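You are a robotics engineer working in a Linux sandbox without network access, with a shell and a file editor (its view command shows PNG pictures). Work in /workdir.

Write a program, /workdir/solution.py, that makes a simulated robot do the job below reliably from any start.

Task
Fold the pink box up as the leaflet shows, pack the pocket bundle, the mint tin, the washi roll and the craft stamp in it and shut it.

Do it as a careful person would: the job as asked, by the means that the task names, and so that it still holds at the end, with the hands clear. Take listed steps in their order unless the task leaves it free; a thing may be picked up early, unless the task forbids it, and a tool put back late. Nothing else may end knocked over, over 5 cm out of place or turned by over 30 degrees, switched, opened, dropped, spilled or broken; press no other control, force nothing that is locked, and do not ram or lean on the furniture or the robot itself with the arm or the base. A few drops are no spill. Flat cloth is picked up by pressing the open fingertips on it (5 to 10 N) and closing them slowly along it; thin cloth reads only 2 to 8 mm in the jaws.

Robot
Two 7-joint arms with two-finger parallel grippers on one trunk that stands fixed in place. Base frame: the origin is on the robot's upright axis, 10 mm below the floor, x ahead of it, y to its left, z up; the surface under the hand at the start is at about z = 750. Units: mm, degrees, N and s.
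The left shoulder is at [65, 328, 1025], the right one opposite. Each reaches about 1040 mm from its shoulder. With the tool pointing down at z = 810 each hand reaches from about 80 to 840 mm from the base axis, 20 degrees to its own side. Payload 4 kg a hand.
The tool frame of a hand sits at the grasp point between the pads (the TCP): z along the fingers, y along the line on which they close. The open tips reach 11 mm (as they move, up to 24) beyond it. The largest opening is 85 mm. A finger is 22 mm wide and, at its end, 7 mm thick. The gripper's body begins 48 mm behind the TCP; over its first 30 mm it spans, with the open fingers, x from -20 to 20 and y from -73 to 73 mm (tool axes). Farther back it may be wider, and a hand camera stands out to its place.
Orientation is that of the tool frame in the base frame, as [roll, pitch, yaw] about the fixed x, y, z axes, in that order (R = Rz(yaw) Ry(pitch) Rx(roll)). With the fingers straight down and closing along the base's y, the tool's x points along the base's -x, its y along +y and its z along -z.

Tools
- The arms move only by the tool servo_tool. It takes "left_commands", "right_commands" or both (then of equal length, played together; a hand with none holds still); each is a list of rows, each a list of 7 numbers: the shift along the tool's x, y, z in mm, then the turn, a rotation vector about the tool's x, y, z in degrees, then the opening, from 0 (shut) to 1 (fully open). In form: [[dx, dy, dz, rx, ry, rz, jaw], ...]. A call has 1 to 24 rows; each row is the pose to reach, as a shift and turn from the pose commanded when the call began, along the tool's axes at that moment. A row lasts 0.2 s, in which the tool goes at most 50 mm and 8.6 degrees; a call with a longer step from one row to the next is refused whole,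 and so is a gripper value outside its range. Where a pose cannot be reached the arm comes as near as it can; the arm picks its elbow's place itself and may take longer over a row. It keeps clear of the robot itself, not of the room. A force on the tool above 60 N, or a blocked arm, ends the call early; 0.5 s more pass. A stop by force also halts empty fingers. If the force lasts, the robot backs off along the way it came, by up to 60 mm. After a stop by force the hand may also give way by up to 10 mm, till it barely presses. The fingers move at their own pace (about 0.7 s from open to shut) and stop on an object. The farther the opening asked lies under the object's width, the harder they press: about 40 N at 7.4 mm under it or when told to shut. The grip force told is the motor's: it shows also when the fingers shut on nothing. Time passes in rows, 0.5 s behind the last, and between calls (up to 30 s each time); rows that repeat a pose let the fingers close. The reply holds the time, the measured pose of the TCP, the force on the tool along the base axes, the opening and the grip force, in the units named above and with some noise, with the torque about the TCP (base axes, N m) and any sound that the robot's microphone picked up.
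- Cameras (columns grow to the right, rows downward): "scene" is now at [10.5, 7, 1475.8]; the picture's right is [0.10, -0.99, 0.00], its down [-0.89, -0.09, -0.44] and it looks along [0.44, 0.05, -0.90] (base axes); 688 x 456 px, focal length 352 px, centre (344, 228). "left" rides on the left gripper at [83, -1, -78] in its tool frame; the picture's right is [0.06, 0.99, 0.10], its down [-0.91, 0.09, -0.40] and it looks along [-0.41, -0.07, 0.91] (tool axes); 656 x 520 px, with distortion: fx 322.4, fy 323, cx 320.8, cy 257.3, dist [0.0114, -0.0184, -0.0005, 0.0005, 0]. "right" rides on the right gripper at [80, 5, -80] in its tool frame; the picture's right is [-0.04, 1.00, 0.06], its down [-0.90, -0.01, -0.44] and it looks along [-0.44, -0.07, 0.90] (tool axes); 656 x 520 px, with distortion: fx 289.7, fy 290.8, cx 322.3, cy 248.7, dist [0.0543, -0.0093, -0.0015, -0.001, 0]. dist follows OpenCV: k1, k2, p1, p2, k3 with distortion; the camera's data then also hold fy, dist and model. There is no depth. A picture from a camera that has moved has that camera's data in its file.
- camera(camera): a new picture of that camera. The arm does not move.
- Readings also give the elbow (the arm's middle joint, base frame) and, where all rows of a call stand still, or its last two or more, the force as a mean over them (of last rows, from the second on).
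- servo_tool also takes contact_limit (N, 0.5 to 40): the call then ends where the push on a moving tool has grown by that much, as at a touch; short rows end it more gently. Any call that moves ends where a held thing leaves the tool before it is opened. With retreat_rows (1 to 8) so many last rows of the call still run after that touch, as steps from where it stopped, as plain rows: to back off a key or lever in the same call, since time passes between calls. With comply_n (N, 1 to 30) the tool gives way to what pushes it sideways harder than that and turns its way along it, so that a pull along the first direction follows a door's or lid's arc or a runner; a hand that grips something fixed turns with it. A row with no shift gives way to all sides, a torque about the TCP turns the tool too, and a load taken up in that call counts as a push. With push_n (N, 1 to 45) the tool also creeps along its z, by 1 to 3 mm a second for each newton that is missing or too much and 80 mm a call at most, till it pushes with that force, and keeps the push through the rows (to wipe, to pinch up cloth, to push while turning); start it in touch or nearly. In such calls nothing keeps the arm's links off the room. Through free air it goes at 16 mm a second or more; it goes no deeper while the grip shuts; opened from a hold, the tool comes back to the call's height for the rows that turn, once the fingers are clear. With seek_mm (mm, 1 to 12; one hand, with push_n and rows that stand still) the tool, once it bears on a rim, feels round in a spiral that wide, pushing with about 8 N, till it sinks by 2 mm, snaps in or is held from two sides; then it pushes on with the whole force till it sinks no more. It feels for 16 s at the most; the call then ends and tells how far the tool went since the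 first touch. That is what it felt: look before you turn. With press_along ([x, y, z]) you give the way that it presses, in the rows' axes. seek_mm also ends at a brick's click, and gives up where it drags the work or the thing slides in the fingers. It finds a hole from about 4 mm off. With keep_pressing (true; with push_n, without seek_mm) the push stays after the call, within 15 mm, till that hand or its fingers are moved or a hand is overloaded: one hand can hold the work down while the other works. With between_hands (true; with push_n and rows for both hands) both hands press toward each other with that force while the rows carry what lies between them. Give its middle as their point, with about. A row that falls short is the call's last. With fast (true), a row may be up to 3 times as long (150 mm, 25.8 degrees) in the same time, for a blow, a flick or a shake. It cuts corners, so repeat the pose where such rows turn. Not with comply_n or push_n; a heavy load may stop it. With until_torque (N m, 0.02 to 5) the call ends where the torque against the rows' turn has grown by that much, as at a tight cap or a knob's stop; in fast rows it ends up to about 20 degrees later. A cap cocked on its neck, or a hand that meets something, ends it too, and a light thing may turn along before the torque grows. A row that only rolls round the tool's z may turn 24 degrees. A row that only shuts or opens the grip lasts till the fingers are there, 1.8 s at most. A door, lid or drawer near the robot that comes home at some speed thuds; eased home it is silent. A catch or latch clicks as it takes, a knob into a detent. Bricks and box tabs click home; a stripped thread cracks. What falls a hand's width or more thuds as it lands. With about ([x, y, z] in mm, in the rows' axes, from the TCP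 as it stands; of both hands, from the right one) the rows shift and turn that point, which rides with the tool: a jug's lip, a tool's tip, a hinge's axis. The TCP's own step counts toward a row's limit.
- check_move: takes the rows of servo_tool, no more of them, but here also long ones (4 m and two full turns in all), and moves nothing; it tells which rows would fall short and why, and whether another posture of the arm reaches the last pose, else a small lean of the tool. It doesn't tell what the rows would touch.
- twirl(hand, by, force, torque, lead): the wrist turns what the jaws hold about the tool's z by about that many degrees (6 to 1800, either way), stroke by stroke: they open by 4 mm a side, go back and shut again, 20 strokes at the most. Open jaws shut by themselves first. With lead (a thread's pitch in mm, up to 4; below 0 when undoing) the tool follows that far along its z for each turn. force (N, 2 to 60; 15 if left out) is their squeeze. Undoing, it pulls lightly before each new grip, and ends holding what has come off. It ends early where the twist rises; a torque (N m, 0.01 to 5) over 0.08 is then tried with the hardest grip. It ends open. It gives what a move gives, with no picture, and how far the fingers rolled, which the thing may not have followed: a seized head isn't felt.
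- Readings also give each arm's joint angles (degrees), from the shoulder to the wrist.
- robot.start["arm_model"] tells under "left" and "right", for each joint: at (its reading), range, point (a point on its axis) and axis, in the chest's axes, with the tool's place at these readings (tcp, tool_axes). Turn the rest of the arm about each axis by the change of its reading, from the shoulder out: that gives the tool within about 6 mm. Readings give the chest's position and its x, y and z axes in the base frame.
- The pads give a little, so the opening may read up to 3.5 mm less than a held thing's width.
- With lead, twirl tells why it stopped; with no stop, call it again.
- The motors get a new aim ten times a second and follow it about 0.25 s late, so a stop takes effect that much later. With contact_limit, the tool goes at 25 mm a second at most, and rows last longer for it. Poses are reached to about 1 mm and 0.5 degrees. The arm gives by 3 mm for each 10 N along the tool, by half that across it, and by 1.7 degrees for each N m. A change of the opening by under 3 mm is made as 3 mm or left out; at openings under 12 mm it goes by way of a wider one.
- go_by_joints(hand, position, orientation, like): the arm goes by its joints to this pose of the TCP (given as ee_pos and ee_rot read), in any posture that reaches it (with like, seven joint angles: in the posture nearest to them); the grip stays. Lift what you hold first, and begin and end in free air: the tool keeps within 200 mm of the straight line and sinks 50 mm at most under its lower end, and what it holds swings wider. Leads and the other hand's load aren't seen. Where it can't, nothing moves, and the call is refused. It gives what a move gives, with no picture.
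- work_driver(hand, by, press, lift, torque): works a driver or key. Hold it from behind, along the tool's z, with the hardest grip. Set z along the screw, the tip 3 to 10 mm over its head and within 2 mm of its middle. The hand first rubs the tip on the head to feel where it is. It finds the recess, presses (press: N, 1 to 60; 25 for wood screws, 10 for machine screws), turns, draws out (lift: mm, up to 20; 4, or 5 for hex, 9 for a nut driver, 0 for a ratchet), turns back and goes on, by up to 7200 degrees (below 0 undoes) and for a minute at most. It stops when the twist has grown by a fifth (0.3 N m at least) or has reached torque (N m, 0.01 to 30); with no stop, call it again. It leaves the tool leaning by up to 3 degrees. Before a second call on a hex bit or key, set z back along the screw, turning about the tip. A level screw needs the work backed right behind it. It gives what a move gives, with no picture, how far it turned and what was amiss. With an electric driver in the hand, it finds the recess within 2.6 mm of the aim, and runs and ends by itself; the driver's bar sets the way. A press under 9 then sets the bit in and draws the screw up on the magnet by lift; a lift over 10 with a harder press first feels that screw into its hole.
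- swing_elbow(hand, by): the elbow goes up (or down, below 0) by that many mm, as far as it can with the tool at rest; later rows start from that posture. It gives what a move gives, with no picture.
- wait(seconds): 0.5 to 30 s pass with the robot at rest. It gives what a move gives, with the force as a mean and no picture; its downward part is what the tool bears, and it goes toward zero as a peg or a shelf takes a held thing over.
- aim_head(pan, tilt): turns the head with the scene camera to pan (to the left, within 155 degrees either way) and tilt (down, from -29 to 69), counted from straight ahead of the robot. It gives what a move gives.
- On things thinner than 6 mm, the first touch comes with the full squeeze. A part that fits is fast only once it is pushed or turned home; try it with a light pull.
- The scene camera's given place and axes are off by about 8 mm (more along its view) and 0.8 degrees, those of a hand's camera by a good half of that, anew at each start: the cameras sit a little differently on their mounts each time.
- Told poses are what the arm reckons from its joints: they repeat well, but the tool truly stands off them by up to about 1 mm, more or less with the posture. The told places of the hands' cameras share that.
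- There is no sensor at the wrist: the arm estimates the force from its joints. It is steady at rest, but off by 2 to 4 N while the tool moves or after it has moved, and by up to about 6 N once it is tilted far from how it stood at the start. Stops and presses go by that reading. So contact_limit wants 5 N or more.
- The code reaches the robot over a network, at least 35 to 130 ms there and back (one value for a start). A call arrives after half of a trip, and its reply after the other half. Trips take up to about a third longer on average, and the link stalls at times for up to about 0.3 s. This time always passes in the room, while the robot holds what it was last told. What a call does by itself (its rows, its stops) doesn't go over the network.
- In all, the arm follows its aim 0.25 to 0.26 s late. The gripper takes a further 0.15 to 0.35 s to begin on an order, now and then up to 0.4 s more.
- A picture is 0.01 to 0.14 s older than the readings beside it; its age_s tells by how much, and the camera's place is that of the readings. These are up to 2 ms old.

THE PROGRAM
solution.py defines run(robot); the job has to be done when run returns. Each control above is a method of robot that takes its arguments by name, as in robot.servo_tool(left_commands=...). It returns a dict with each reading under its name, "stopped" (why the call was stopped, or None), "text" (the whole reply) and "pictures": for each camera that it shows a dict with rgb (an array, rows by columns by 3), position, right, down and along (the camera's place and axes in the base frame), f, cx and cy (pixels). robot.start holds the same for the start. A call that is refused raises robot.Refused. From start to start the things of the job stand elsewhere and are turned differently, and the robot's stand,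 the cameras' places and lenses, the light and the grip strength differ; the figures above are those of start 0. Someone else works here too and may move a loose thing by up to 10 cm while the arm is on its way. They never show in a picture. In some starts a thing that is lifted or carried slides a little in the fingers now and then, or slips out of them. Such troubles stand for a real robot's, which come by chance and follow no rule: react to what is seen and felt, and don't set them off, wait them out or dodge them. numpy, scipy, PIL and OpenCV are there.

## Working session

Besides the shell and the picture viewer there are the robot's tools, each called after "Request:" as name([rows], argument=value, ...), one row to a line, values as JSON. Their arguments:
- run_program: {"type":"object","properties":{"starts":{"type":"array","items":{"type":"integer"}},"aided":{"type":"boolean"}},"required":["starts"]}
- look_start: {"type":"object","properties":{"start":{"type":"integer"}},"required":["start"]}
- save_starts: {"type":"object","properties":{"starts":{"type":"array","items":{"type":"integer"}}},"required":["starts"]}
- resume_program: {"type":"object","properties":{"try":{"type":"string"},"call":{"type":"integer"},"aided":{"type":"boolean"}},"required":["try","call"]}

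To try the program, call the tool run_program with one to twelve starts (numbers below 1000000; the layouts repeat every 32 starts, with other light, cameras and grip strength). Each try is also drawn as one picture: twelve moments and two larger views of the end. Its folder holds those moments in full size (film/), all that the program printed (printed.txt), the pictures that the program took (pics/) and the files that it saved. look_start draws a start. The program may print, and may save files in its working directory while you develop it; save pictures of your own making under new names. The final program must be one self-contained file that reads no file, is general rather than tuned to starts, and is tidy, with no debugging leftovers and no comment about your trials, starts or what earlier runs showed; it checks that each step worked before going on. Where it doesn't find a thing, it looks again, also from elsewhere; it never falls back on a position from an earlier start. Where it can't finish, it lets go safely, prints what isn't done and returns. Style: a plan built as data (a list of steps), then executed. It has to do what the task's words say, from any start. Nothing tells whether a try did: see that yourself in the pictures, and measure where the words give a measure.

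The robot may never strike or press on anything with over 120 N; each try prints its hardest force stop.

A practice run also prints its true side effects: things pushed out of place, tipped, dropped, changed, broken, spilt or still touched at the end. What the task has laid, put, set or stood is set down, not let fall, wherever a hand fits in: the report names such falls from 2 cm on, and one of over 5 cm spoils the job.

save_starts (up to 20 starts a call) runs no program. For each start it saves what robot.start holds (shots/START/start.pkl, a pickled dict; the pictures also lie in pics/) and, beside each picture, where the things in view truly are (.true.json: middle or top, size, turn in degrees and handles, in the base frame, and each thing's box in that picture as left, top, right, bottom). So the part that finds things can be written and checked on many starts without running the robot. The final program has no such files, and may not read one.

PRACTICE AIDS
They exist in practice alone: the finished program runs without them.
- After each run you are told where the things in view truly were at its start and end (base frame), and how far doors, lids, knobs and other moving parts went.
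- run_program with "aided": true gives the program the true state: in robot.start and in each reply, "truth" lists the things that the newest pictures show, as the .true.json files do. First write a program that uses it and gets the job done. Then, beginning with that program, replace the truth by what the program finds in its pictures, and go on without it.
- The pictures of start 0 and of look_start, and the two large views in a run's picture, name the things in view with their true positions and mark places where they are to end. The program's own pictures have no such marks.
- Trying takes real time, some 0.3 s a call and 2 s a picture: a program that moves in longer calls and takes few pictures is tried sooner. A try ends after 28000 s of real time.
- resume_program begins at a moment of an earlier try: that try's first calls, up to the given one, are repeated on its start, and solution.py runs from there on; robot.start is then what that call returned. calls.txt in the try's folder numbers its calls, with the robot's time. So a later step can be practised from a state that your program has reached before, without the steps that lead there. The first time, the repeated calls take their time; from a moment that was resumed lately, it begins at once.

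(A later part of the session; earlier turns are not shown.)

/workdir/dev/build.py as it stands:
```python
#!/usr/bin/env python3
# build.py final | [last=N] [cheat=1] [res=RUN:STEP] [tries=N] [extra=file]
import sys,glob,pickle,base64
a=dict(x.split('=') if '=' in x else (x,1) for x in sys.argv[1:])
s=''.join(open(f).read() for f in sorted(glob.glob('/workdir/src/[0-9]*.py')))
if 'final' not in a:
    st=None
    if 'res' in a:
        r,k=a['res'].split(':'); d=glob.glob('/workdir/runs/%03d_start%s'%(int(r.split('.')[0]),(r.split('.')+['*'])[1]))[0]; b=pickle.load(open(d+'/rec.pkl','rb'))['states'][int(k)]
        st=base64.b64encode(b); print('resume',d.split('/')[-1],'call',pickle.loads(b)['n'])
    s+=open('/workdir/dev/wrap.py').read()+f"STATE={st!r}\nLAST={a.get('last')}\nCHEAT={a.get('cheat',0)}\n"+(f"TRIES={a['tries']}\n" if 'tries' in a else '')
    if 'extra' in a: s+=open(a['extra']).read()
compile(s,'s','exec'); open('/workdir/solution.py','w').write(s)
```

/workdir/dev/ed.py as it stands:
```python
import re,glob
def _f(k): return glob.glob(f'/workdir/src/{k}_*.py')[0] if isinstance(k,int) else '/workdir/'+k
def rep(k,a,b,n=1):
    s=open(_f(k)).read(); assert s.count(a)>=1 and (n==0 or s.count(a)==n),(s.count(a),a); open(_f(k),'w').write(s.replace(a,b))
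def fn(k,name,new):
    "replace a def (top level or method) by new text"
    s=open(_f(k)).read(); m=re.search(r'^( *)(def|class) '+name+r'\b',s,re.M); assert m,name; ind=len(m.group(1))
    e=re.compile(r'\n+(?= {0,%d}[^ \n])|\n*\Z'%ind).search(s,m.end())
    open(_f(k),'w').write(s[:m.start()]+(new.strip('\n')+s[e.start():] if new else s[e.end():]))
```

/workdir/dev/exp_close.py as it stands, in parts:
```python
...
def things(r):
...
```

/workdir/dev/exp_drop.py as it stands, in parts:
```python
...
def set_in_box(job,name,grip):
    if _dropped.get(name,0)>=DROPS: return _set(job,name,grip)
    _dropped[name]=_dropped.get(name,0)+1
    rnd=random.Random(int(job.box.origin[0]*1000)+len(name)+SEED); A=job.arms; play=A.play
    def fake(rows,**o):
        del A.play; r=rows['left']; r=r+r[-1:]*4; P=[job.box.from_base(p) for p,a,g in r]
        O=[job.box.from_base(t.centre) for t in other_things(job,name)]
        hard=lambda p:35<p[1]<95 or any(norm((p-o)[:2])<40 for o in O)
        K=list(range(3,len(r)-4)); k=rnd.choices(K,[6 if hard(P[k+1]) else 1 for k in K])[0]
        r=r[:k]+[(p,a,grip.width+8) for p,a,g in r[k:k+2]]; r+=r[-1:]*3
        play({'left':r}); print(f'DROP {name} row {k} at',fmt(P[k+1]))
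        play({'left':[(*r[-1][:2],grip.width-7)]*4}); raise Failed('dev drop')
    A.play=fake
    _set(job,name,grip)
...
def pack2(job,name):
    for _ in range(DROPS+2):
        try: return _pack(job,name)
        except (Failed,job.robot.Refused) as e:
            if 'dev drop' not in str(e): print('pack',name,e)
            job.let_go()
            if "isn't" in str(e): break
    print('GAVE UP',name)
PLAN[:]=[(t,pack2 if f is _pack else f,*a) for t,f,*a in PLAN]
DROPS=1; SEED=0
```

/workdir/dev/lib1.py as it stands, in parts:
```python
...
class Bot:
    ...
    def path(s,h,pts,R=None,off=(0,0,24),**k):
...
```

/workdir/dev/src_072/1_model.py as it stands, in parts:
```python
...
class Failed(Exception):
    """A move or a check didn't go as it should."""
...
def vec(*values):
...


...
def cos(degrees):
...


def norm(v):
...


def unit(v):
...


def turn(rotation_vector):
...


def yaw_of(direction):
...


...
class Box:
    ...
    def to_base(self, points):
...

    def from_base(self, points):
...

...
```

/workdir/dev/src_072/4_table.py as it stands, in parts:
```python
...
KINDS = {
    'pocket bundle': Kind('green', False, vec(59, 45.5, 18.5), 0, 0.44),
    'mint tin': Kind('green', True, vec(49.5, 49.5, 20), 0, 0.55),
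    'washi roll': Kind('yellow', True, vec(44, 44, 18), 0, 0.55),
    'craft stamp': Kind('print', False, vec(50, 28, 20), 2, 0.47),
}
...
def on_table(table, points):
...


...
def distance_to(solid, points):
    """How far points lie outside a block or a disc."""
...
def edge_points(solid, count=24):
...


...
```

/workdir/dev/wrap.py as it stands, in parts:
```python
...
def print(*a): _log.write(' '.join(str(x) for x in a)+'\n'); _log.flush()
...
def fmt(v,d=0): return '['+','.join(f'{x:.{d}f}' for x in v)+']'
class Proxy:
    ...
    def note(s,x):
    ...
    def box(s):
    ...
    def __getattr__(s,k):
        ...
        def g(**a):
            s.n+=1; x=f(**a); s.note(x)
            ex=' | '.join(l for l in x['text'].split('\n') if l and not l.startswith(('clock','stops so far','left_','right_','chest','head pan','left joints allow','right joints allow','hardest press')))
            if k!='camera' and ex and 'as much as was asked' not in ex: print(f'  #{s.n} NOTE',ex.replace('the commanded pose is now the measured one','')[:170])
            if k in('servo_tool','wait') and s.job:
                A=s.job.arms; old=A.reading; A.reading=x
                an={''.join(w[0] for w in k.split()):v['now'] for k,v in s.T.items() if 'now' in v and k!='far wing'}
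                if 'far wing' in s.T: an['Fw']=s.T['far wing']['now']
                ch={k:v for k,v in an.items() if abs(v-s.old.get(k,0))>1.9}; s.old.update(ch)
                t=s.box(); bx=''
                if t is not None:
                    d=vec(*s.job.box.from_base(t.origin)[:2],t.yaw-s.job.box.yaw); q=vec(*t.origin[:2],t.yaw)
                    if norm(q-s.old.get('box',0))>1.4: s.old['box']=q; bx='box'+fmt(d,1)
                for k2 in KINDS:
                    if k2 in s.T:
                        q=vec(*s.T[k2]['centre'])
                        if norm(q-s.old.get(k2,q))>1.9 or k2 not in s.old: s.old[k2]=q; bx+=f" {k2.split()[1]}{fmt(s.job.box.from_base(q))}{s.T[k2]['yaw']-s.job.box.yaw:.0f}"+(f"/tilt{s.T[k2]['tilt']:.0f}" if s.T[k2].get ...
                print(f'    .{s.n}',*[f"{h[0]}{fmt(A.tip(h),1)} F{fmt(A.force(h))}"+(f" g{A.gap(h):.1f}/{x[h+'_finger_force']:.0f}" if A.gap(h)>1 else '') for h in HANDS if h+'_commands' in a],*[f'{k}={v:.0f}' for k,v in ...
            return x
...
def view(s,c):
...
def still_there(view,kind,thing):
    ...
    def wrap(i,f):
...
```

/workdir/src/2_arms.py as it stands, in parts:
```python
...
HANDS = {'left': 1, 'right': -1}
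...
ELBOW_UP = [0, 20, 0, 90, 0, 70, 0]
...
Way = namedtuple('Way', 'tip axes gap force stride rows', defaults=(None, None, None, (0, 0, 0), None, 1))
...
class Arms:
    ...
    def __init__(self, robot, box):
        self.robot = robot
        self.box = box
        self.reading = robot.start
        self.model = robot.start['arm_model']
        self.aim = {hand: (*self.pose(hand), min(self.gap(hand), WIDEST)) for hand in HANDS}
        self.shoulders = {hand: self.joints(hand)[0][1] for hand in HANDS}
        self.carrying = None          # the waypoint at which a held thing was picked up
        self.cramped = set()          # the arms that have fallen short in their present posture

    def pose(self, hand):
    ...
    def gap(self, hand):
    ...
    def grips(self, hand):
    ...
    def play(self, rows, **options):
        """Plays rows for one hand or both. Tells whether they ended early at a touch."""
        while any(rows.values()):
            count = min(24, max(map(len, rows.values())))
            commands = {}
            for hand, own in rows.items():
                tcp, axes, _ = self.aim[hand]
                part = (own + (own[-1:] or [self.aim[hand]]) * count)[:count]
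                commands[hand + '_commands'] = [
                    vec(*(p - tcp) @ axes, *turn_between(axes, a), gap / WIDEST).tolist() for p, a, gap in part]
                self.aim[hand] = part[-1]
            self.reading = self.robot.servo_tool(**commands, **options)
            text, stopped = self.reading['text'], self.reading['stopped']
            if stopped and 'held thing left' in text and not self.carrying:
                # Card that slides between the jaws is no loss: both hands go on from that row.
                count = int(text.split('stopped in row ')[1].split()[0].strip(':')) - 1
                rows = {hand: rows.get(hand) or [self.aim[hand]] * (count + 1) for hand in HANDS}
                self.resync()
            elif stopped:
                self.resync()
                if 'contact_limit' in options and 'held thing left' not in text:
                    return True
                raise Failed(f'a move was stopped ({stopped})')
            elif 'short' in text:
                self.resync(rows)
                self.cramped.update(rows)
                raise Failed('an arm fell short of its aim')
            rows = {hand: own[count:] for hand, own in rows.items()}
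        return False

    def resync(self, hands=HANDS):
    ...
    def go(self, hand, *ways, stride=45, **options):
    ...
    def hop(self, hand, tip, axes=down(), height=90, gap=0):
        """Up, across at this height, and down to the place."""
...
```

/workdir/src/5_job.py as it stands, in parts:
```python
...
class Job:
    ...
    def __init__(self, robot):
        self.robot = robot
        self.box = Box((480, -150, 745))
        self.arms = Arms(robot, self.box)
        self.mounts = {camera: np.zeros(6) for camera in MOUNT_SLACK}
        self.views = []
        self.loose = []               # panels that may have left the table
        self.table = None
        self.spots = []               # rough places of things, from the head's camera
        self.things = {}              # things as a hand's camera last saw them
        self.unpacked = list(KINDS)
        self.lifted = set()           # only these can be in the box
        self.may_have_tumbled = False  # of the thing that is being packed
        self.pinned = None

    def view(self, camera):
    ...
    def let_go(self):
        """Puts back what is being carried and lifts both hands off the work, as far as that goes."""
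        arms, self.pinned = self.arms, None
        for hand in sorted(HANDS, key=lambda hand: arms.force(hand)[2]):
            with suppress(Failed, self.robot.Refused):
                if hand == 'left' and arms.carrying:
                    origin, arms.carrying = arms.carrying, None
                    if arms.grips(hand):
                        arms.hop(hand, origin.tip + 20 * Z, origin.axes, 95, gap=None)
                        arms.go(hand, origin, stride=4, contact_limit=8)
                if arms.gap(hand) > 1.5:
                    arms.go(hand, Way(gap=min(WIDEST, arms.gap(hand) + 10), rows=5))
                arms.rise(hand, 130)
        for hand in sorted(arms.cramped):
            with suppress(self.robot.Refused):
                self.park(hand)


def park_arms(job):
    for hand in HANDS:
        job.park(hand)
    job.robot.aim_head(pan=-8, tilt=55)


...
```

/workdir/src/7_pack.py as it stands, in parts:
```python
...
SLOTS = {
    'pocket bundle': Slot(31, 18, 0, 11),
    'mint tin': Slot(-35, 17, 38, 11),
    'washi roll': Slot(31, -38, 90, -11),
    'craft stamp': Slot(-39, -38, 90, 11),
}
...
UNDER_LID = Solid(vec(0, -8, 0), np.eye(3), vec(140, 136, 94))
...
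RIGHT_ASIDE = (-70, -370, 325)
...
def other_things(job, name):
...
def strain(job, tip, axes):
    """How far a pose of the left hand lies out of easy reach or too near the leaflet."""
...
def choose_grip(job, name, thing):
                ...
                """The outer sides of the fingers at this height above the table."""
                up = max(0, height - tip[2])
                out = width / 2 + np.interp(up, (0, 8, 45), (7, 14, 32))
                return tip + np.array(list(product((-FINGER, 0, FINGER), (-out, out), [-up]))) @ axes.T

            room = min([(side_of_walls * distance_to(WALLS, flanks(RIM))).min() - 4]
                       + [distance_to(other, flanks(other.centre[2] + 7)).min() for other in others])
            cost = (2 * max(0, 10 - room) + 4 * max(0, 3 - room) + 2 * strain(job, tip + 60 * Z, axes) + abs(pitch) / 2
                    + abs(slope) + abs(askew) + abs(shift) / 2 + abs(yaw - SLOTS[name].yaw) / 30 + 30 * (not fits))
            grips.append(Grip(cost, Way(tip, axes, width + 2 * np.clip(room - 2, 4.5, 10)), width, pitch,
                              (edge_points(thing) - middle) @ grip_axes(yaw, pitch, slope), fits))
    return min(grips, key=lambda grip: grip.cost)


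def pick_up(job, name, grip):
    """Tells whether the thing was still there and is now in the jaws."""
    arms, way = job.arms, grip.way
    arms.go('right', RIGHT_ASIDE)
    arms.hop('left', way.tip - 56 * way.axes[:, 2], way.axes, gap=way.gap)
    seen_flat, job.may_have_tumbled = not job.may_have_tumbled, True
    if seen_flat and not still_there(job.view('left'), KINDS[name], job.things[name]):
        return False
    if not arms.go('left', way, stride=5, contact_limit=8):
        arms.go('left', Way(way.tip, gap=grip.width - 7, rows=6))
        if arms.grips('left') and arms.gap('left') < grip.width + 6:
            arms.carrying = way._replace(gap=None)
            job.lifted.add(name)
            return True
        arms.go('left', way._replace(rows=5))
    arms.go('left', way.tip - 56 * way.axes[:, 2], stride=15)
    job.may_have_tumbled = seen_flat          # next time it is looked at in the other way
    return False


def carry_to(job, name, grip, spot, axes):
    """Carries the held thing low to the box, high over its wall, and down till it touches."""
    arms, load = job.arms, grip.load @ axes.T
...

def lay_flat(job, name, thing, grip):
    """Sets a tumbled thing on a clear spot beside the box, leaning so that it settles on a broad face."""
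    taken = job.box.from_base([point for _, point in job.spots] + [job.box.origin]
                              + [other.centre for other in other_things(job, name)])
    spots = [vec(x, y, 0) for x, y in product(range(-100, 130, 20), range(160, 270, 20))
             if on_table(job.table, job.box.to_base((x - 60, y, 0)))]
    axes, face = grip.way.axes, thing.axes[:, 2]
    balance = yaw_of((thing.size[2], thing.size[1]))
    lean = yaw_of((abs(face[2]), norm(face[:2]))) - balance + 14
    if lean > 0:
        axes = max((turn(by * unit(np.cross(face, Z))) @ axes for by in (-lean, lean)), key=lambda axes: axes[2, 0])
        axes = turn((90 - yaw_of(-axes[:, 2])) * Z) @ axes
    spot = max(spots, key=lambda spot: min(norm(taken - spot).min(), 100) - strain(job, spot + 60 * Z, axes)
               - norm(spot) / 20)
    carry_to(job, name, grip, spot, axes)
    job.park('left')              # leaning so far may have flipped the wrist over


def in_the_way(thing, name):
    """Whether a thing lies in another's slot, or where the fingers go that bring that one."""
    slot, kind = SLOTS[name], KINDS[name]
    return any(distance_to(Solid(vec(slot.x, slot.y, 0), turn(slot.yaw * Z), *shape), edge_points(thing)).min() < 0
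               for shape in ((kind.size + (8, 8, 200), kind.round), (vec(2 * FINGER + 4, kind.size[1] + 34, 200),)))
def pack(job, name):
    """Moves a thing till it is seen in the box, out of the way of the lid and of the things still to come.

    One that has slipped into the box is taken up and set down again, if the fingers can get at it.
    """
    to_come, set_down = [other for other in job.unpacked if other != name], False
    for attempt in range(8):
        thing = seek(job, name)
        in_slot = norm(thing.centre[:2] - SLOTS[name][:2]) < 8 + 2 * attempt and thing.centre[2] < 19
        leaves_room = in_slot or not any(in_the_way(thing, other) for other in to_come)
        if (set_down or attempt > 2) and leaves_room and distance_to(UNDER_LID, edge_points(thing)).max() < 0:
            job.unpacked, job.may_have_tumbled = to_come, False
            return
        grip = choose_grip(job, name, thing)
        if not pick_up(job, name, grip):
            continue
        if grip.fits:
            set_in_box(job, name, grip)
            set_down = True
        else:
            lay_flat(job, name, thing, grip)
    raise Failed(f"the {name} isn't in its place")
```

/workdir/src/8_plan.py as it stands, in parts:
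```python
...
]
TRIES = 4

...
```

```bash
cd /workdir && dev/L -f 74 | grep -v "lid print\|NOTE.*thud" | cut -c1-110 | grep -v "^2[0-3]: TRUE\|grip cost [0-9] \|grip cost [12][0-9] " | awk '/^---/{skip=0} /183|156|160|162|157/&&/^---/{s=1} {print}' | awk '/^---/||/^[0-9]:/||/^1[0-9]:/||/^2[014]:/' ; for s in 181 186 158 159 161; do dev/L -f 74.$s | grep -v "lid print\|NOTE.*thud\|TRUE\|grip cost [0-9] \|grip cost [12][0-9] " ; done | cut -c1-110 | awk '/^---/||/^2[23]:/'
```

```text
--- 074_start156
12:   #196 NOTE stopped in row 4 (left hand): the held thing left the tool; 
20: DROP pocket bundle row 8 at [-13,91,95]
20: 3D #358 bundle s75 [-18,105,33] tilt49/52 e[0,-1,-2] 32s
20:   grip cost 65 w45 gap65 pitch0 fits0 [-18,105,30] y [-0.82,-0.18,0.54]
21: DROP mint tin row 11 at [3,49,95]
21: 3D #416 tin s85 [28,73,61] tilt0/1 e[1,-1,-1] 7s
21:   grip cost 117 w47 gap56 pitch0 fits1 [28,73,59] y [1.00,-0.01,0.00]
24:   #550 NOTE stopped in row 2 (right hand): the held thing left the tool; 
--- 074_start157
12:   #187 NOTE stopped in row 2 (left hand): the held thing left the tool; 
12:   #192 NOTE stopped in row 4 (left hand): the held thing left the tool; 
20: DROP pocket bundle row 8 at [42,83,95]
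20: 3D #361 bundle s80 [67,109,23] tilt90/90 e[-0,1,-0] 17s
20:   grip cost 33 w60 gap80 pitch0 fits0 [67,109,21] y [0.97,-0.24,0.00]
21: DROP mint tin row 5 at [-35,207,60]
21: 3D #417 tin s109 [-39,235,10] tilt0/0 e[0,-0,1] 17s
24:   #517 NOTE left hand out of reach, approached as far as the arm can: row 6 (row 6: joint 6, 7 at its end 
24: shut the lid: an arm fell short of its aim
24:   #523 NOTE left hand out of reach, approached as far as the arm can: row 5 (row 5: joint 6, 7 at its end 
24: shut the lid: an arm fell short of its aim
--- 074_start158
12:   #194 NOTE stopped in row 4 (left hand): the held thing left the tool; 
20: DROP pocket bundle row 7 at [10,135,78]
20: 3D #350 bundle s99 [24,146,25] tilt26/27 e[-0,-0,-1] 14s
20:   grip cost 45 w47 gap64 pitch0 fits0 [24,146,23] y [0.65,-0.73,-0.23]
21: DROP mint tin row 8 at [28,83,95]
21: 3D #405 tin s52 [32,89,24] tilt90/88 e[1,0,0] 21s
21:   grip cost 44 w48 gap64 pitch16 fits0 [32,89,22] y [-1.00,0.01,-0.02]
--- 074_start159
20: DROP pocket bundle row 16 at [12,62,95]
20: 3D #359 bundle s107 [11,73,59] tilt0/0 e[-0,1,-3] 27s
20:   grip cost 186 w58 gap67 pitch0 fits0 [15,82,56] y [0.90,-0.44,0.00]
21: DROP mint tin row 6 at [51,158,60]
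21: 3D #414 tin s99 [63,183,10] tilt0/0 e[-0,0,-0] 9s
--- 074_start160
20: DROP pocket bundle row 6 at [78,181,61]
20: 3D #366 bundle s110 [84,197,9] tilt0/0 e[0,-0,1] 14s
21: DROP mint tin row 5 at [-4,204,60]
21: 3D #403 tin s95 [-1,225,10] tilt0/0 e[1,-0,-1] 18s
--- 074_start161
20: DROP pocket bundle row 7 at [67,95,95]
20: 3D #365 bundle s87 [73,111,9] tilt0/0 e[-1,1,0] 21s
20:   grip cost 30 w44 gap59 pitch24 fits1 [65,117,9] y [-0.58,-0.79,0.17]
21: DROP mint tin row 9 at [-7,75,95]
21: 3D #403 tin s116 [-1,142,10] tilt0/180 e[-0,1,-1] 23s
--- 074_start162
20: DROP pocket bundle row 15 at [31,14,95]
20: 3D #359 bundle s222 [33,21,13] tilt0/0 e[0,1,1] 17s
20:   grip cost 36 w48 gap57 pitch0 fits1 [33,21,13] y [-0.05,-0.98,-0.17]
21: DROP mint tin row 10 at [34,83,96]
21: 3D #399 tin s133 [45,159,10] tilt0/180 e[-0,0,-0] 23s
--- 074_start181
12:   #185 NOTE stopped in row 4 (left hand): the held thing left the tool; 
12:   #189 NOTE stopped in row 2 (left hand): the held thing left the tool; 
12:   #191 NOTE stopped in row 4 (left hand): the held thing left the tool; 
20: DROP pocket bundle row 13 at [12,90,95]
20: 3D #361 bundle s72 [8,108,30] tilt42/45 e[1,0,-3] 17s
20:   grip cost 63 w44 gap59 pitch0 fits0 [8,108,28] y [-0.76,-0.42,0.49]
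20:   #371 NOTE stopped in row 13 (left hand): the held thing left the tool; 
20: pack pocket bundle a move was stopped (stopped in row 13 (left hand): the held thing left the tool; the co
20: 3D #384 bundle s114 [115,237,10] tilt0/0 e[0,1,0] 20s
21: DROP mint tin row 11 at [-30,38,95]
21: 3D #422 tin s82 [-27,74,60] tilt0/0 e[-1,-1,-3] 20s
21:   grip cost 112 w51 gap60 pitch0 fits1 [-27,74,58] y [1.00,0.01,0.00]
--- 074_start183
12:   #192 NOTE stopped in row 4 (left hand): the held thing left the tool; 
20: DROP pocket bundle row 8 at [7,135,95]
20: 3D #351 bundle s99 [7,135,9] tilt0/0 e[-1,-1,-0] 17s
21: DROP mint tin row 8 at [34,83,94]
21: 3D #391 tin s106 [29,134,9] tilt0/0 e[-73,-29,-4] 24s
--- 074_start186
12:   #188 NOTE stopped in row 4 (left hand): the held thing left the tool; 
12:   #190 NOTE stopped in row 4 (left hand): the held thing left the tool; 
12:   #192 NOTE stopped in row 4 (left hand): the held thing left the tool; 
20: 3D #361 bundle s133 [189,261,10] tilt0/0 e[1,1,0] 11s
20: DROP pocket bundle row 16 at [58,63,95]
20: 3D #381 bundle s92 [56,67,60] tilt18/3 e[-2,2,-1] 9s
20:   grip cost 202 w60 gap69 pitch0 fits0 [50,59,58] y [0.80,-0.52,-0.30]
20:   grip cost 157 w42 gap51 pitch24 fits1 [61,46,12] y [0.84,-0.51,0.17]
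20: not there: 390
20: 3D #400 bundle s113 [57,66,57] tilt0/3 e[-0,0,-5] 10s
20:   grip cost 176 w62 gap71 pitch0 fits0 [52,57,54] y [0.86,-0.51,0.00]
21: DROP mint tin row 10 at [-1,75,96]
21: 3D #453 tin s46 [0,87,26] tilt90/90 e[0,-0,-1] 22s
21:   grip cost 46 w52 gap64 pitch16 fits0 [0,87,23] y [-1.00,-0.02,0.00]
21:   #478 NOTE stopped in row 10 (left hand): the held thing left the tool; 
21: pack mint tin a move was stopped (stopped in row 10 (left hand): the held thing left the tool; the command
21: 3D #493 tin s121 [-55,172,10] tilt0/180 e[0,-0,-0] 7s
--- 074_start181
22: DROP washi roll row 11 at [46,5,95]
22: 3D #458 roll s71 [57,26,31] tilt0/0 e[0,1,1] 22s
23: DROP craft stamp row 15 at [20,92,96]
23: 3D #494 stamp s69 [23,105,10] tilt0/0 e[0,1,-0] 7s
--- 074_start186
22: DROP washi roll row 15 at [21,11,95]
22: 3D #529 roll s77 [25,24,32] tilt0/0 e[1,-0,0] 8s
23: DROP craft stamp row 9 at [-11,92,96]
23: 3D #567 stamp s90 [5,124,10] tilt0/0 e[-0,0,-1] 6s
--- 074_start158
22: DROP washi roll row 11 at [61,92,95]
22: 3D #461 roll s96 [67,109,8] tilt0/0 e[0,1,-1] 22s
23: DROP craft stamp row 14 at [-24,33,96]
23: 3D #497 stamp s40 [-2,41,28] tilt42/139 e[-0,-1,-2] 9s
23:   grip cost 57 w27 gap36 pitch0 fits0 [-2,51,25] y [0.99,-0.02,0.16]
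23: 3D #521 stamp s107 [-82,258,10] tilt0/141 e[-4,-3,-16] 8s
23: 3D #543 stamp s90 [-38,-35,13] tilt0/180 e[-0,0,-0] 9s
--- 074_start159
22: DROP washi roll row 9 at [-15,48,95]
22: 3D #450 roll s61 [-17,44,23] tilt44/136 e[-0,0,0] 15s
22:   grip cost 86 w41 gap50 pitch24 fits0 [-17,44,23] y [0.87,-0.49,0.11]
23: 3D #491 stamp s99 [191,177,10] tilt0/0 e[1,-0,-0] 14s
23: DROP craft stamp row 5 at [135,125,62]
23: 3D #510 stamp s98 [139,138,10] tilt0/0 e[-0,0,-0] 9s
--- 074_start161
22: DROP washi roll row 15 at [27,-13,94]
22: 3D #441 roll s82 [29,14,29] tilt0/0 e[0,0,-1] 20s
23:   #463 NOTE stopped in row 14 (left hand): the held thing left the tool; 
23: pack craft stamp a move was stopped (stopped in row 14 (left hand): the held thing left the tool; the comm
23: 3D #476 stamp s94 [61,118,10] tilt0/0 e[1,0,-0] 9s
```

```bash
cd /workdir && dev/L 74.157 23 23 | sed -n '18,40p'; dev/L 74.183 22 22 | sed -n '18,30p'; dev/L 74.183 23 23 | sed -n '18,50p'
```

```text
  thing #482 at [-17,33] roll 0.65[-1,1] tin 0.79[-0,1] bundle 0.47[-2,0] stamp 0.58[-1,1]
    .483 l[-19.2,56.9,114.5] F[-3,0,-0] 
    .485 l[-18.9,56.4,115.3] F[0,2,-0] 
    .487 l[-18.7,56.8,115.3] F[-4,-1,-2] 
    .489 l[-19.2,56.6,115.1] F[-1,0,1] 
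3D #490 stamp s73 [-20,60,20] tilt75/90 e[-1,4,3] 22s
TRUE craft stamp [-20,56,17] yaw -174 tilt 90
  grip cost 49 w50 gap62 pitch24 fits0 [-20,60,18] y [1.00,0.04,-0.04]
    .491 r[-69.5,-369.0,324.5] F[0,-1,-0] 
    .492 l[-14.6,37.2,68.4] F[-2,1,0] g62.3/0 
    .493 l[-18.3,60.0,17.5] F[-0,2,1] g62.3/0 box[-0.7,3.1,0.7] bundle[33,22,12]-0 tin[-33,19,12]-23 roll[35,-35,12]17 stamp[-20,58,17]-174/tilt90
    .494 l[-17.8,59.7,18.1] F[-1,0,-0] g49.9/20  stamp[-18,59,21]-178/tilt88
    .495 l[96.5,206.6,78.0] F[-3,-1,-1] g49.9/20  stamp[95,209,80]43/tilt59
    .496 l[120.9,260.1,76.9] F[-3,-1,-0] g49.9/20  stamp[121,262,79]-2/tilt54
    .497 l[120.6,260.1,77.2] F[-3,-1,0] g49.9/20 
  look #499 t=947 [464,-84,749]4.9 s0.98 e[0.6,-0.2,-0.6,-0.1] 
    .500 l[121.0,259.9,76.8] F[-2,-0,0] g49.9/20  stamp[121,262,79]-2/tilt54
  #501 NOTE stopped in row 11 (left hand): the held thing left the tool; 
    .501 l[120.8,258.3,26.2] F[-1,-1,1] g43.1/0  stamp[123,250,14]-24/tilt90
pack craft stamp a move was stopped (stopped in row 11 (left hand): the held thing left the tool; the commanded pose is now the measured one)
    .502 r[-72.9,-372.0,324.4] F[1,-2,-1] 
    .503 l[120.9,259.9,27.1] F[-1,-2,1] g53.3/0 
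    .504 l[120.4,259.9,130.4] F[-2,-1,-0] g53.3/0 
    .420 l[25.0,59.1,114.6] F[-1,1,0] 
    .422 l[25.1,59.0,115.1] F[-0,1,-1] 
    .424 l[25.0,59.4,115.2] F[-0,-1,1] 
    .426 l[25.1,59.5,115.2] F[-0,-1,1] 
3D #427 roll s48 [24,93,24] tilt89/90 e[0,-1,-1] 23s
TRUE washi roll [24,94,24] yaw 1 tilt 90
  grip cost 39 w47 gap62 pitch-8 fits0 [24,93,21] y [1.00,0.01,-0.06]
    .428 r[-69.7,-369.4,323.9] F[2,-1,1] 
    .429 l[28.2,99.6,76.7] F[-1,-1,1] g61.9/0 
    .430 l[24.5,92.3,21.1] F[-1,-1,2] g61.9/0 
    .431 l[24.3,91.6,22.2] F[-1,-1,-2] g46.2/19  roll[25,94,26]1/tilt90
    .432 l[-51.2,216.1,85.2] F[1,-2,-0] g46.2/19  roll[-51,217,89]-118/tilt60
    .433 l[-79.7,258.5,85.5] F[-1,-2,-0] g46.2/19  roll[-80,260,90]-157/tilt55
    .478 l[-48.0,45.8,114.8] F[-2,1,0] 
    .480 l[-47.8,45.3,115.0] F[1,0,-0] 
    .482 l[-47.7,45.5,115.1] F[1,-1,0] 
    .484 l[-48.4,45.5,115.1] F[-0,0,0] 
3D #485 stamp s57 [-50,55,20] tilt75/90 e[-1,2,3] 11s
TRUE craft stamp [-49,52,17] yaw 177 tilt 90
  grip cost 126 w19 gap28 pitch-8 fits0 [-50,55,20] y [-0.07,-0.91,-0.42]
    .486 r[-70.1,-369.8,325.1] F[2,1,3] 
    .487 l[-44.4,31.1,70.4] F[-1,1,-2] g27.9/0 
    .488 l[-49.1,48.9,31.3] F[0,0,1] g27.9/0 box[0.1,1.7,-0.3] bundle[32,21,12]-180 tin[-29,15,12]-17/tilt180 roll[31,-35,12]-137 stamp[-49,54,17]176/tilt90
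    .489 l[-44.0,31.7,70.3] F[1,1,-1] g27.9/0 
    .490 l[-109.8,55.0,115.2] F[-1,-1,1] 
  thing #491 at [-50,55] tin 0.81[-0,-1]
    .492 l[-50.7,55.3,114.8] F[-1,-1,-0] 
    .494 l[-49.6,55.0,114.8] F[-1,-0,1] 
    .496 l[-50.4,54.5,115.3] F[1,1,-0] 
    .498 l[-50.0,55.2,114.9] F[-1,-0,-1] 
3D #499 stamp s57 [-50,56,17] tilt90/90 e[-0,1,-0] 9s
TRUE craft stamp [-49,54,17] yaw 176 tilt 90
  grip cost 158 w20 gap29 pitch0 fits1 [-50,56,17] y [-0.07,-0.98,-0.17]
    .500 r[-70.1,-369.8,325.1] F[0,-2,2] 
    .501 l[-49.9,46.8,71.2] F[-0,1,1] g28.9/0 
    .502 l[-50.6,50.9,46.8] F[-0,0,-0] g28.9/0 
    .503 l[-49.8,45.7,72.7] F[0,1,-2] g28.9/0 
    .504 l[-109.7,56.1,115.1] F[1,-0,-1] 
  thing #505 at [-50,56] tin 0.81[-0,0] stamp 0.49[-1,1]
TRUE craft stamp [-49,54,17] yaw 176 tilt 90
  grip cost 193 w30 gap39 pitch0 fits1 [-51,56,12] y [-0.00,-0.98,-0.17]
    .506 r[-70.1,-369.7,325.1] F[-2,-1,1] 
    .507 l[-50.4,45.8,67.6] F[0,1,1] g38.8/0 
not there: 508
    .509 l[-110.5,56.6,114.9] F[2,-1,0] 
  thing #510 at [-51,56] tin 0.81[-0,0]
```

```bash
cd /workdir && dev/L 74.157 23 24 | sed -n '40,90p'; sed -n '510,531p' runs/074_start157/calls.txt
```

```text
    .504 l[120.4,259.9,130.4] F[-2,-1,-0] g53.3/0 
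    .505 l[60.5,258.6,114.7] F[-0,0,-0] 
  thing #506 at [121,258]
    .507 l[120.9,258.1,115.5] F[-1,0,-2] 
    .509 l[120.5,258.3,114.8] F[-1,1,-1] 
  #511 NOTE left hand out of reach, approached as far as the arm can: row 13 (row 13: joint 6, 7 at its end (1 is at the shoulder); short by 0.0 mm and 5.0 degrees)
    .511 l[120.7,258.7,115.4] F[-3,-1,0] 
TRUE craft stamp [123,250,14] yaw -24 tilt 90
pack craft stamp an arm fell short of its aim
    .512 r[-72.8,-372.0,324.4] F[2,-2,-1] 
    .513 l[120.4,258.8,129.8] F[-2,1,-0] 
    .514 l[-44.1,459.4,323.0] F[-1,-1,-1] 
GAVE UP craft stamp
done: pack the craft stamp
== 24 shut_lid #515 t=977 [464,-84,749]4.9 s0.98 e[0.6,-0.1,-0.6,-0.1] 
    .516 r[-20.2,-299.5,170.2] F[1,-1,0] 
  #517 NOTE left hand out of reach, approached as far as the arm can: row 6 (row 6: joint 6, 7 at its end (1 is at the shoulder); short by 10.0 mm and 2.0 degrees)
    .517 l[-28.3,324.4,237.3] F[-1,1,-1] 
shut the lid: an arm fell short of its aim
    .518 l[-28.3,324.3,237.4] F[-1,1,-1] 
    .519 r[-20.3,-299.4,169.8] F[2,-1,1] 
    .520 l[-44.6,459.7,320.6] F[-2,-0,1] 
== 24 shut_lid #521 t=986 [464,-84,749]4.9 s0.98 e[0.7,-0.1,-0.6,-0.1] 
    .522 r[-19.9,-300.3,169.3] F[1,-3,1] 
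  #523 NOTE left hand out of reach, approached as far as the arm can: row 5 (row 5: joint 6, 7 at its end (1 is at the shoulder); short by 36.0 mm and 4.0 degrees)
    .523 l[-35.6,382.3,272.2] F[-1,1,-1] 
shut the lid: an arm fell short of its aim
    .524 l[-35.5,382.3,272.3] F[-1,0,-1] 
    .525 r[-20.3,-300.1,169.8] F[1,-2,0] 
    .526 l[-45.4,459.1,320.0] F[-2,1,0] 
== 24 shut_lid #527 t=1009 [464,-84,749]4.9 s0.98 e[0.7,-0.1,-0.6,-0.1] 
    .528 r[-20.3,-299.8,169.9] F[2,-2,-1] 
    .529 l[2.3,101.1,99.2] F[-2,1,-1] 
  look #532 t=1015 [464,-85,749]4.8 s0.98 e[0.7,-0.4,-0.6,-0.2] back wall=41/43 lid=2/0
    .533 l[1.5,89.6,40.3] F[-4,1,-0] 
    .534 r[-3.1,-226.4,49.2] F[-0,-3,-1] 
    .535 r[-0.1,-65.1,142.2] F[1,-4,0] bw=90 l=9 box[-3.8,0.4,-1.8] bundle[30,18,12]-3 tin[-35,17,12]-26 roll[31,-39,13]14
    .536 r[-0.5,-47.9,63.6] F[0,-4,1] g76.0/0 l=57 
    .537 l[1.4,101.9,111.0] F[-0,0,1] 
    .538 l[1.6,58.8,107.5] F[-1,7,2] r[-1.0,-48.5,62.3] F[-1,-7,2] g76.3/1 bw=86 l=63 f=111 box[-4.4,1.4,-0.8]
    .539 l[1.2,70.8,60.6] F[-1,4,2] r[-0.3,-42.5,52.8] F[0,-7,0] g76.9/2 l=82 f=113 
    .540 l[1.3,105.3,86.2] F[-1,-1,-0] l=80 f=94 box[-4.7,3.0,-0.8] bundle[29,21,12]-2 tin[-37,19,12]-25 roll[32,-37,12]15
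    .541 r[-0.9,-39.8,45.8] F[2,-4,-0] g76.0/0 bw=89 l=90 f=90 
    .542 l[1.4,68.4,68.7] F[0,-0,1] 
    .543 l[0.4,69.5,52.4] F[-2,3,16] 
    .544 r[0.4,-48.2,53.6] F[1,-2,-1] g76.0/0 
    .545 r[-50.0,-150.5,115.9] F[2,-1,-1] 
    .546 
    .548 l[0.4,151.0,121.6] F[0,-0,-1] f=88 
    .549 
  lid print 0.92 0.92 (12, 12)
510 968.6 s camera
511 972.4 s servo_tool
512 973.3 s servo_tool
513 975.0 s servo_tool
514 977.4 s servo_tool
515 979.6 s servo_tool
516 982.1 s servo_tool
517 983.0 s servo_tool
518 984.0 s servo_tool
519 986.3 s servo_tool
520 987.9 s servo_tool
521 990.2 s servo_tool
522 991.2 s servo_tool
523 992.1 s servo_tool
524 994.2 s servo_tool
525 1008.7 s go_by_joints
526 1010.3 s servo_tool
527 1014.8 s servo_tool
528 1014.9 s camera
529 1014.9 s camera
530 1015.0 s camera
531 1017.9 s servo_tool
```

```bash
cd /workdir && cat > solution.py <<'E'
def run(robot):
    r=robot.start
    def show(r): print(r['clock'],r['left_joint angles'],r['left_elbow'],r['left_ee_pos'],r['left_ee_rot'])
    show(r)
    L=[0,20,0,90,0,70,0]
    for pos,ori in (([380,370,1070],[180,0,0]),([380,370,1020],[180,0,0]),([450,370,1070],[180,0,0]),([380,370,1170],[180,0,0]),([380,370,1070],[180,0,60]),([380,370,1070],[180,0,-60]),([500,330,1150],[180,0,0])):
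        try:
            r=robot.go_by_joints(hand='left',position=pos,orientation=ori,like=L); print('ok',pos,ori); show(r); break
        except robot.Refused as e: print(pos,ori,e)
E
```

```text
(no output)
```

Request:
resume_program(try="074_start157", call=514)

```text
start 157: the program ran to its end; ended at 1001 s after 2 calls; force stops 0; side effects: washi roll was let fall 5 cm into its place; picture: runs/075_start157/film.png
truly, at the start (base frame, mm): pink box middle [482.0, -221.0, 751.0], turned -172.0 degrees; pocket bundle middle [516.0, 86.0, 758.0], turned 132.0 degrees; pink box inside top [483.0, -222.0, 752.0], turned -172.0 degrees; mint tin middle [391.0, 212.0, 758.0], turned 4.0 degrees; washi roll middle [413.0, 89.0, 758.0], turned -27.0 degrees; craft stamp middle [468.0, 205.0, 759.0], turned 113.0 degrees; pink box front wall middle [469.0, -120.0, 751.0], turned to -0.0 degrees (shut 90.0, open 0.0); pink box left side middle [588.0, -207.0, 751.0], turned to -0.0 degrees (shut 90.0, open 0.0); pink box left front ear middle [574.0, -105.0, 751.0], turned to -0.0 degrees (shut 90.0, open 0.0); pink box wall top middle [465.0, -93.0, 751.0], turned to -0.0 degrees (shut 90.0, open 0.0); pink box inner wall middle [462.0, -66.0, 751.0], turned to 0.0 degrees (shut 90.0, open 0.0); pink box back wall middle [496.0, -321.0, 751.0], turned to -0.0 degrees (shut 90.0, open 0.0); pink box right side middle [377.0, -235.0, 751.0], turned to -0.0 degrees (shut 90.0, open 0.0); pink box right front ear middle [364.0, -133.0, 751.0], turned to -0.0 degrees (shut 90.0, open 0.0); pink box left back ear middle [601.0, -307.0, 751.0], turned to 0.0 degrees (shut 90.0, open 0.0); pink box right back ear middle [391.0, -335.0,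 751.0], turned to 0.0 degrees (shut 90.0, open 0.0)
truly, at the end (base frame, mm): pink box middle [464.0, -85.0, 751.0], turned -175.0 degrees; pocket bundle middle [496.0, -63.0, 761.0], turned 5.0 degrees; pink box inside top [464.0, -87.0, 752.0], turned -175.0 degrees; mint tin middle [420.0, -83.0, 761.0], turned -18.0 degrees; washi roll middle [491.0, -80.0, 780.0], turned -22.0 degrees; craft stamp middle [566.0, 174.0, 763.0], turned 9.0 degrees; pink box lid flap middle [483.0, -293.0, 899.0], turned to 72.6 degrees (shut 90.0, open 0.0); pink box right lid wing middle [401.0, -246.0, 848.0], turned to 90.4 degrees (shut 90.0, open 0.0); pink box lid middle [479.0, -250.0, 833.0], turned to 0.1 degrees (shut 90.0, open 0.0); pink box left lid wing middle [552.0, -232.0, 848.0], turned to 96.8 degrees (shut 90.0, open 0.0); pink box back wall middle [472.0, -179.0, 767.0], turned to 42.6 degrees (shut 90.0, open 0.0); pink box right back ear middle [416.0, -162.0, 775.0], turned to 91.2 degrees (shut 90.0, open 0.0); pink box wall top middle [457.0, -12.0, 800.0], turned to 91.8 degrees (shut 90.0, open 0.0)
truly, parts that move: pink box front wall turns from 90 (shut) to 0 (open) degrees: -0 at the start, -0.1 to 92.4 on the way, 89.4 at the end; pink box left side turns from 90 (shut) to 0 (open) degrees: -0 at the start, -0 to 143.2 on the way, 89.7 at the end; pink box left front ear turns from 90 (shut) to 0 (open) degrees: -0 at the start, -19.8 to 158.8 on the way, 89.6 at the end; pink box wall top turns from 90 (shut) to 0 (open) degrees: -0 at the start, -0.1 to 94.3 on the way, 91.8 at the end; pink box inner wall turns from 90 (shut) to 0 (open) degrees: 0 at the start, 0 to 122 on the way, 87.4 at the end; pink box back wall turns from 90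 (shut) to 0 (open) degrees: -0 at the start, -0.1 to 43.3 on the way, 42.6 at the end; pink box right side turns from 90 (shut) to 0 (open) degrees: -0 at the start, -0 to 144.8 on the way, 89.7 at the end; pink box right front ear turns from 90 (shut) to 0 (open) degrees: -0 at the start, -24.1 to 159.3 on the way, 89.6 at the end
979.0 [54.0, 44.3, 122.1, 97.3, 141.7, -106.1, -147.1] [247.0, 98.0, 1322.2] [380.7, 370.0, 1096.0] [179.8, -0.1, 32.1]
[380, 370, 1070] [180, 0, 0] it found no way there; nothing moved
ok [380, 370, 1020] [180, 0, 0]
1001.3 [-14.9, 4.4, -8.5, 107.1, 1.0, 68.6, 6.1] [89.1, 342.8, 1444.0] [380.5, 369.5, 1019.9] [-179.7, 0.1, -0.1]
```

```bash
cd /workdir && python3 - <<'E'
import sys; sys.path.insert(0,'dev')
from ed import *
rep(2,"""        self.cramped = set()          # the arms that have fallen short in their present posture
""","")
rep(2,"""                self.cramped.update(rows)
""","")
fn(2,'unwind','''
    def unwind(self, hand, place):
        """Brings the arm to its elbow-up posture near a place, with the fingers down and the camera ahead."""
        for offset in product((0, 50), (0, -40, 40), (0, -50, 50)):
            with suppress(self.robot.Refused):
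                self.reading = self.robot.go_by_joints(hand=hand, position=list(place + offset),
                                                       orientation=[180, 0, 0], like=ELBOW_UP)
                return self.resync([hand])
        raise Failed('an arm finds no way to its posture')
''')
rep(5,'''        for hand in sorted(arms.cramped):
            with suppress(self.robot.Refused):
''','''        for hand in HANDS:
            with suppress(Failed, self.robot.Refused):
''')
rep(5,"and lifts both hands off the work","and takes both hands off the work")
rep(5,'''        self.may_have_tumbled = False  # of the thing that is being packed
''','''        self.may_have_tumbled = False  # of the thing that is being packed
        self.vain_grips = []          # the hand's axes in the tries that didn't get hold of it
''')
rep(7,'''+ abs(yaw - SLOTS[name].yaw) / 30 + 30 * (not fits))''','''+ abs(yaw - SLOTS[name].yaw) / 30 + 30 * (not fits)
                    + 20 * sum((axes * vain).sum() > 1 + 2 * cos(20) for vain in job.vain_grips) ** 2)''')
fn(7,'pick_up','''
def pick_up(job, name, grip):
    """Tells whether the thing was still there and is now in the jaws."""
    arms, way, seen_flat = job.arms, grip.way, not job.may_have_tumbled
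    job.may_have_tumbled = True
    job.vain_grips.append(way.axes)
    arms.go('right', RIGHT_ASIDE)
    arms.hop('left', way.tip - 56 * way.axes[:, 2], way.axes, gap=way.gap)
    if seen_flat and not still_there(job.view('left'), KINDS[name], job.things[name]):
        job.vain_grips.pop()
        return False
    if not arms.go('left', way, stride=5, contact_limit=8):
        arms.go('left', Way(way.tip, gap=grip.width - 7, rows=6))
        if arms.grips('left') and arms.gap('left') < grip.width + 6:
            arms.carrying, job.vain_grips = way._replace(gap=None), []
            job.lifted.add(name)
            return True
        arms.go('left', way._replace(rows=5))
    arms.go('left', way.tip - 56 * way.axes[:, 2], stride=15)
    job.may_have_tumbled = seen_flat          # next time it is looked at in the other way
    return False
''')
fn(7,'lay_flat','''
def lay_flat(job, name, thing, grip):
    """Sets a tumbled thing on a clear spot beside the box, leaning so that it settles on a broad face."""
    def face_up(face):
        """The hand leans toward the box: leaning toward its shoulder would flip the wrist over."""
        lean = yaw_of((face[2], norm(face[:2]))) - yaw_of((thing.size[2], thing.size[1])) + 14
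        axes = turn(lean * unit(np.cross(face, Z))) @ grip.way.axes
        return turn((90 - yaw_of(axes[:, 2])) * Z) @ axes if lean > 0 else grip.way.axes

    def awkwardness(axes):
        camera_behind, _, camera_low = np.maximum(0, -axes[:, 0])
        return yaw_of((-axes[2, 2], norm(axes[:2, 2]))) + 60 * camera_behind + 100 * camera_low

    axes = min(face_up(thing.axes[:, 2]), face_up(-thing.axes[:, 2]), key=awkwardness)
    taken = job.box.from_base([point for _, point in job.spots] + [job.box.origin]
                              + [other.centre for other in other_things(job, name)])
    spots = [vec(x, y, 0) for x, y in product(range(-100, 130, 20), range(220, 330, 20))
             if on_table(job.table, job.box.to_base((x - 60, y, 0)))]
    spot = max(spots, key=lambda spot: min(norm(taken - spot + 15 * Y).min(), 100) - strain(job, spot + 60 * Z, axes)
               - norm(spot) / 20)
    carry_to(job, name, grip, spot, axes)
''')
rep(7,"distance_to(UNDER_LID, edge_points(thing)).max() < 0:","under_lid:")
rep(7,'''        if (set_down or attempt''','''        under_lid = distance_to(UNDER_LID, edge_points(thing)).max() < 2.5 * max(0, attempt - 2)
        if (set_down or attempt''')
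rep(8,'TRIES = 4','TRIES = 5')
rep('dev/wrap.py','''            s.n+=1; x=f(**a); s.note(x)
''','''            try: x=f(**a)
            except s.Refused as e: print('  REFUSED',k,e); raise
            s.n+=1; s.note(x)
            for h in HANDS:
                if h+'_joint angles' in x:
                    fl=x[h+'_joint angles'][5]<-10
                    if fl!=s.old.get('fl'+h,False): print(f'  #{s.n}',h,'FLIPPED' if fl else 'unflipped',fmt(x[h+'_joint angles']))
                    s.old['fl'+h]=fl
''')
rep('dev/exp_drop.py','range(DROPS+2)','range(DROPS+TRIES)')
rep('dev/exp_drop.py','''            if "isn't" in str(e): break
''','''            if "isn't seen" in str(e): break
''')
E
cat > dev/tabley.py <<'E'
import glob,json,numpy as np
for s in range(32):
    T={}
    for f in glob.glob(f'/workdir/shots/{s}/pics/*.true.json'):
        t=json.load(open(f)); t=t['things'] if isinstance(t,dict) else t
        for k in t: T[k['name']]=k
    print(s,{k:np.round(T[k]['centre'][:2]).astype(int).tolist() for k in T if 'pink box ' not in k})
E
python3 dev/tabley.py | cut -c1-200 | head -8
```

```text
0 {'pink box': [475, -96], 'pocket bundle': [503, 318], 'mint tin': [367, 308], 'washi roll': [351, 201], 'craft stamp': [517, 243]}
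1 {'pink box': [500, -233], 'pocket bundle': [634, 112], 'mint tin': [549, 152], 'washi roll': [578, 209], 'craft stamp': [660, 173]}
2 {'pink box': [463, -190], 'pocket bundle': [404, 48], 'mint tin': [572, 114], 'washi roll': [404, 153], 'craft stamp': [566, 209]}
3 {'pink box': [444, -170], 'pocket bundle': [429, 64], 'mint tin': [495, 166], 'washi roll': [515, 58], 'craft stamp': [398, 171]}
4 {'pink box': [409, -300], 'pocket bundle': [401, 188], 'mint tin': [502, 111], 'washi roll': [522, 12], 'craft stamp': [355, 14], 'leaflet': [752, -154]}
5 {'pink box': [615, -256], 'pocket bundle': [473, 251], 'mint tin': [600, 157], 'washi roll': [621, 269], 'craft stamp': [513, 135]}
6 {'pink box': [439, -292], 'pocket bundle': [461, 177], 'mint tin': [571, 196], 'washi roll': [552, 74], 'craft stamp': [395, 41]}
7 {'pink box': [679, -244], 'pocket bundle': [659, 268], 'mint tin': [761, 241], 'washi roll': [645, 106], 'craft stamp': [759, 142]}
```

```bash
cd /workdir && sed -i 's/DROPS=1; SEED=0/DROPS=2; SEED=7/; s/hard=lambda p:35<p\[1\]<95 or any(norm((p-o)\[:2\])<40 for o in O)/hard=lambda p:40<p[1]<100/; s/len(name)+SEED/len(name)+SEED+100*_dropped[name]/' dev/exp_drop.py && python3 dev/build.py extra=dev/exp_drop.py && tail -5 solution.py
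```

```text
            job.let_go()
            if "isn't seen" in str(e): break
    print('GAVE UP',name)
PLAN[:]=[(t,pack2 if f is _pack else f,*a) for t,f,*a in PLAN]
DROPS=2; SEED=7
```

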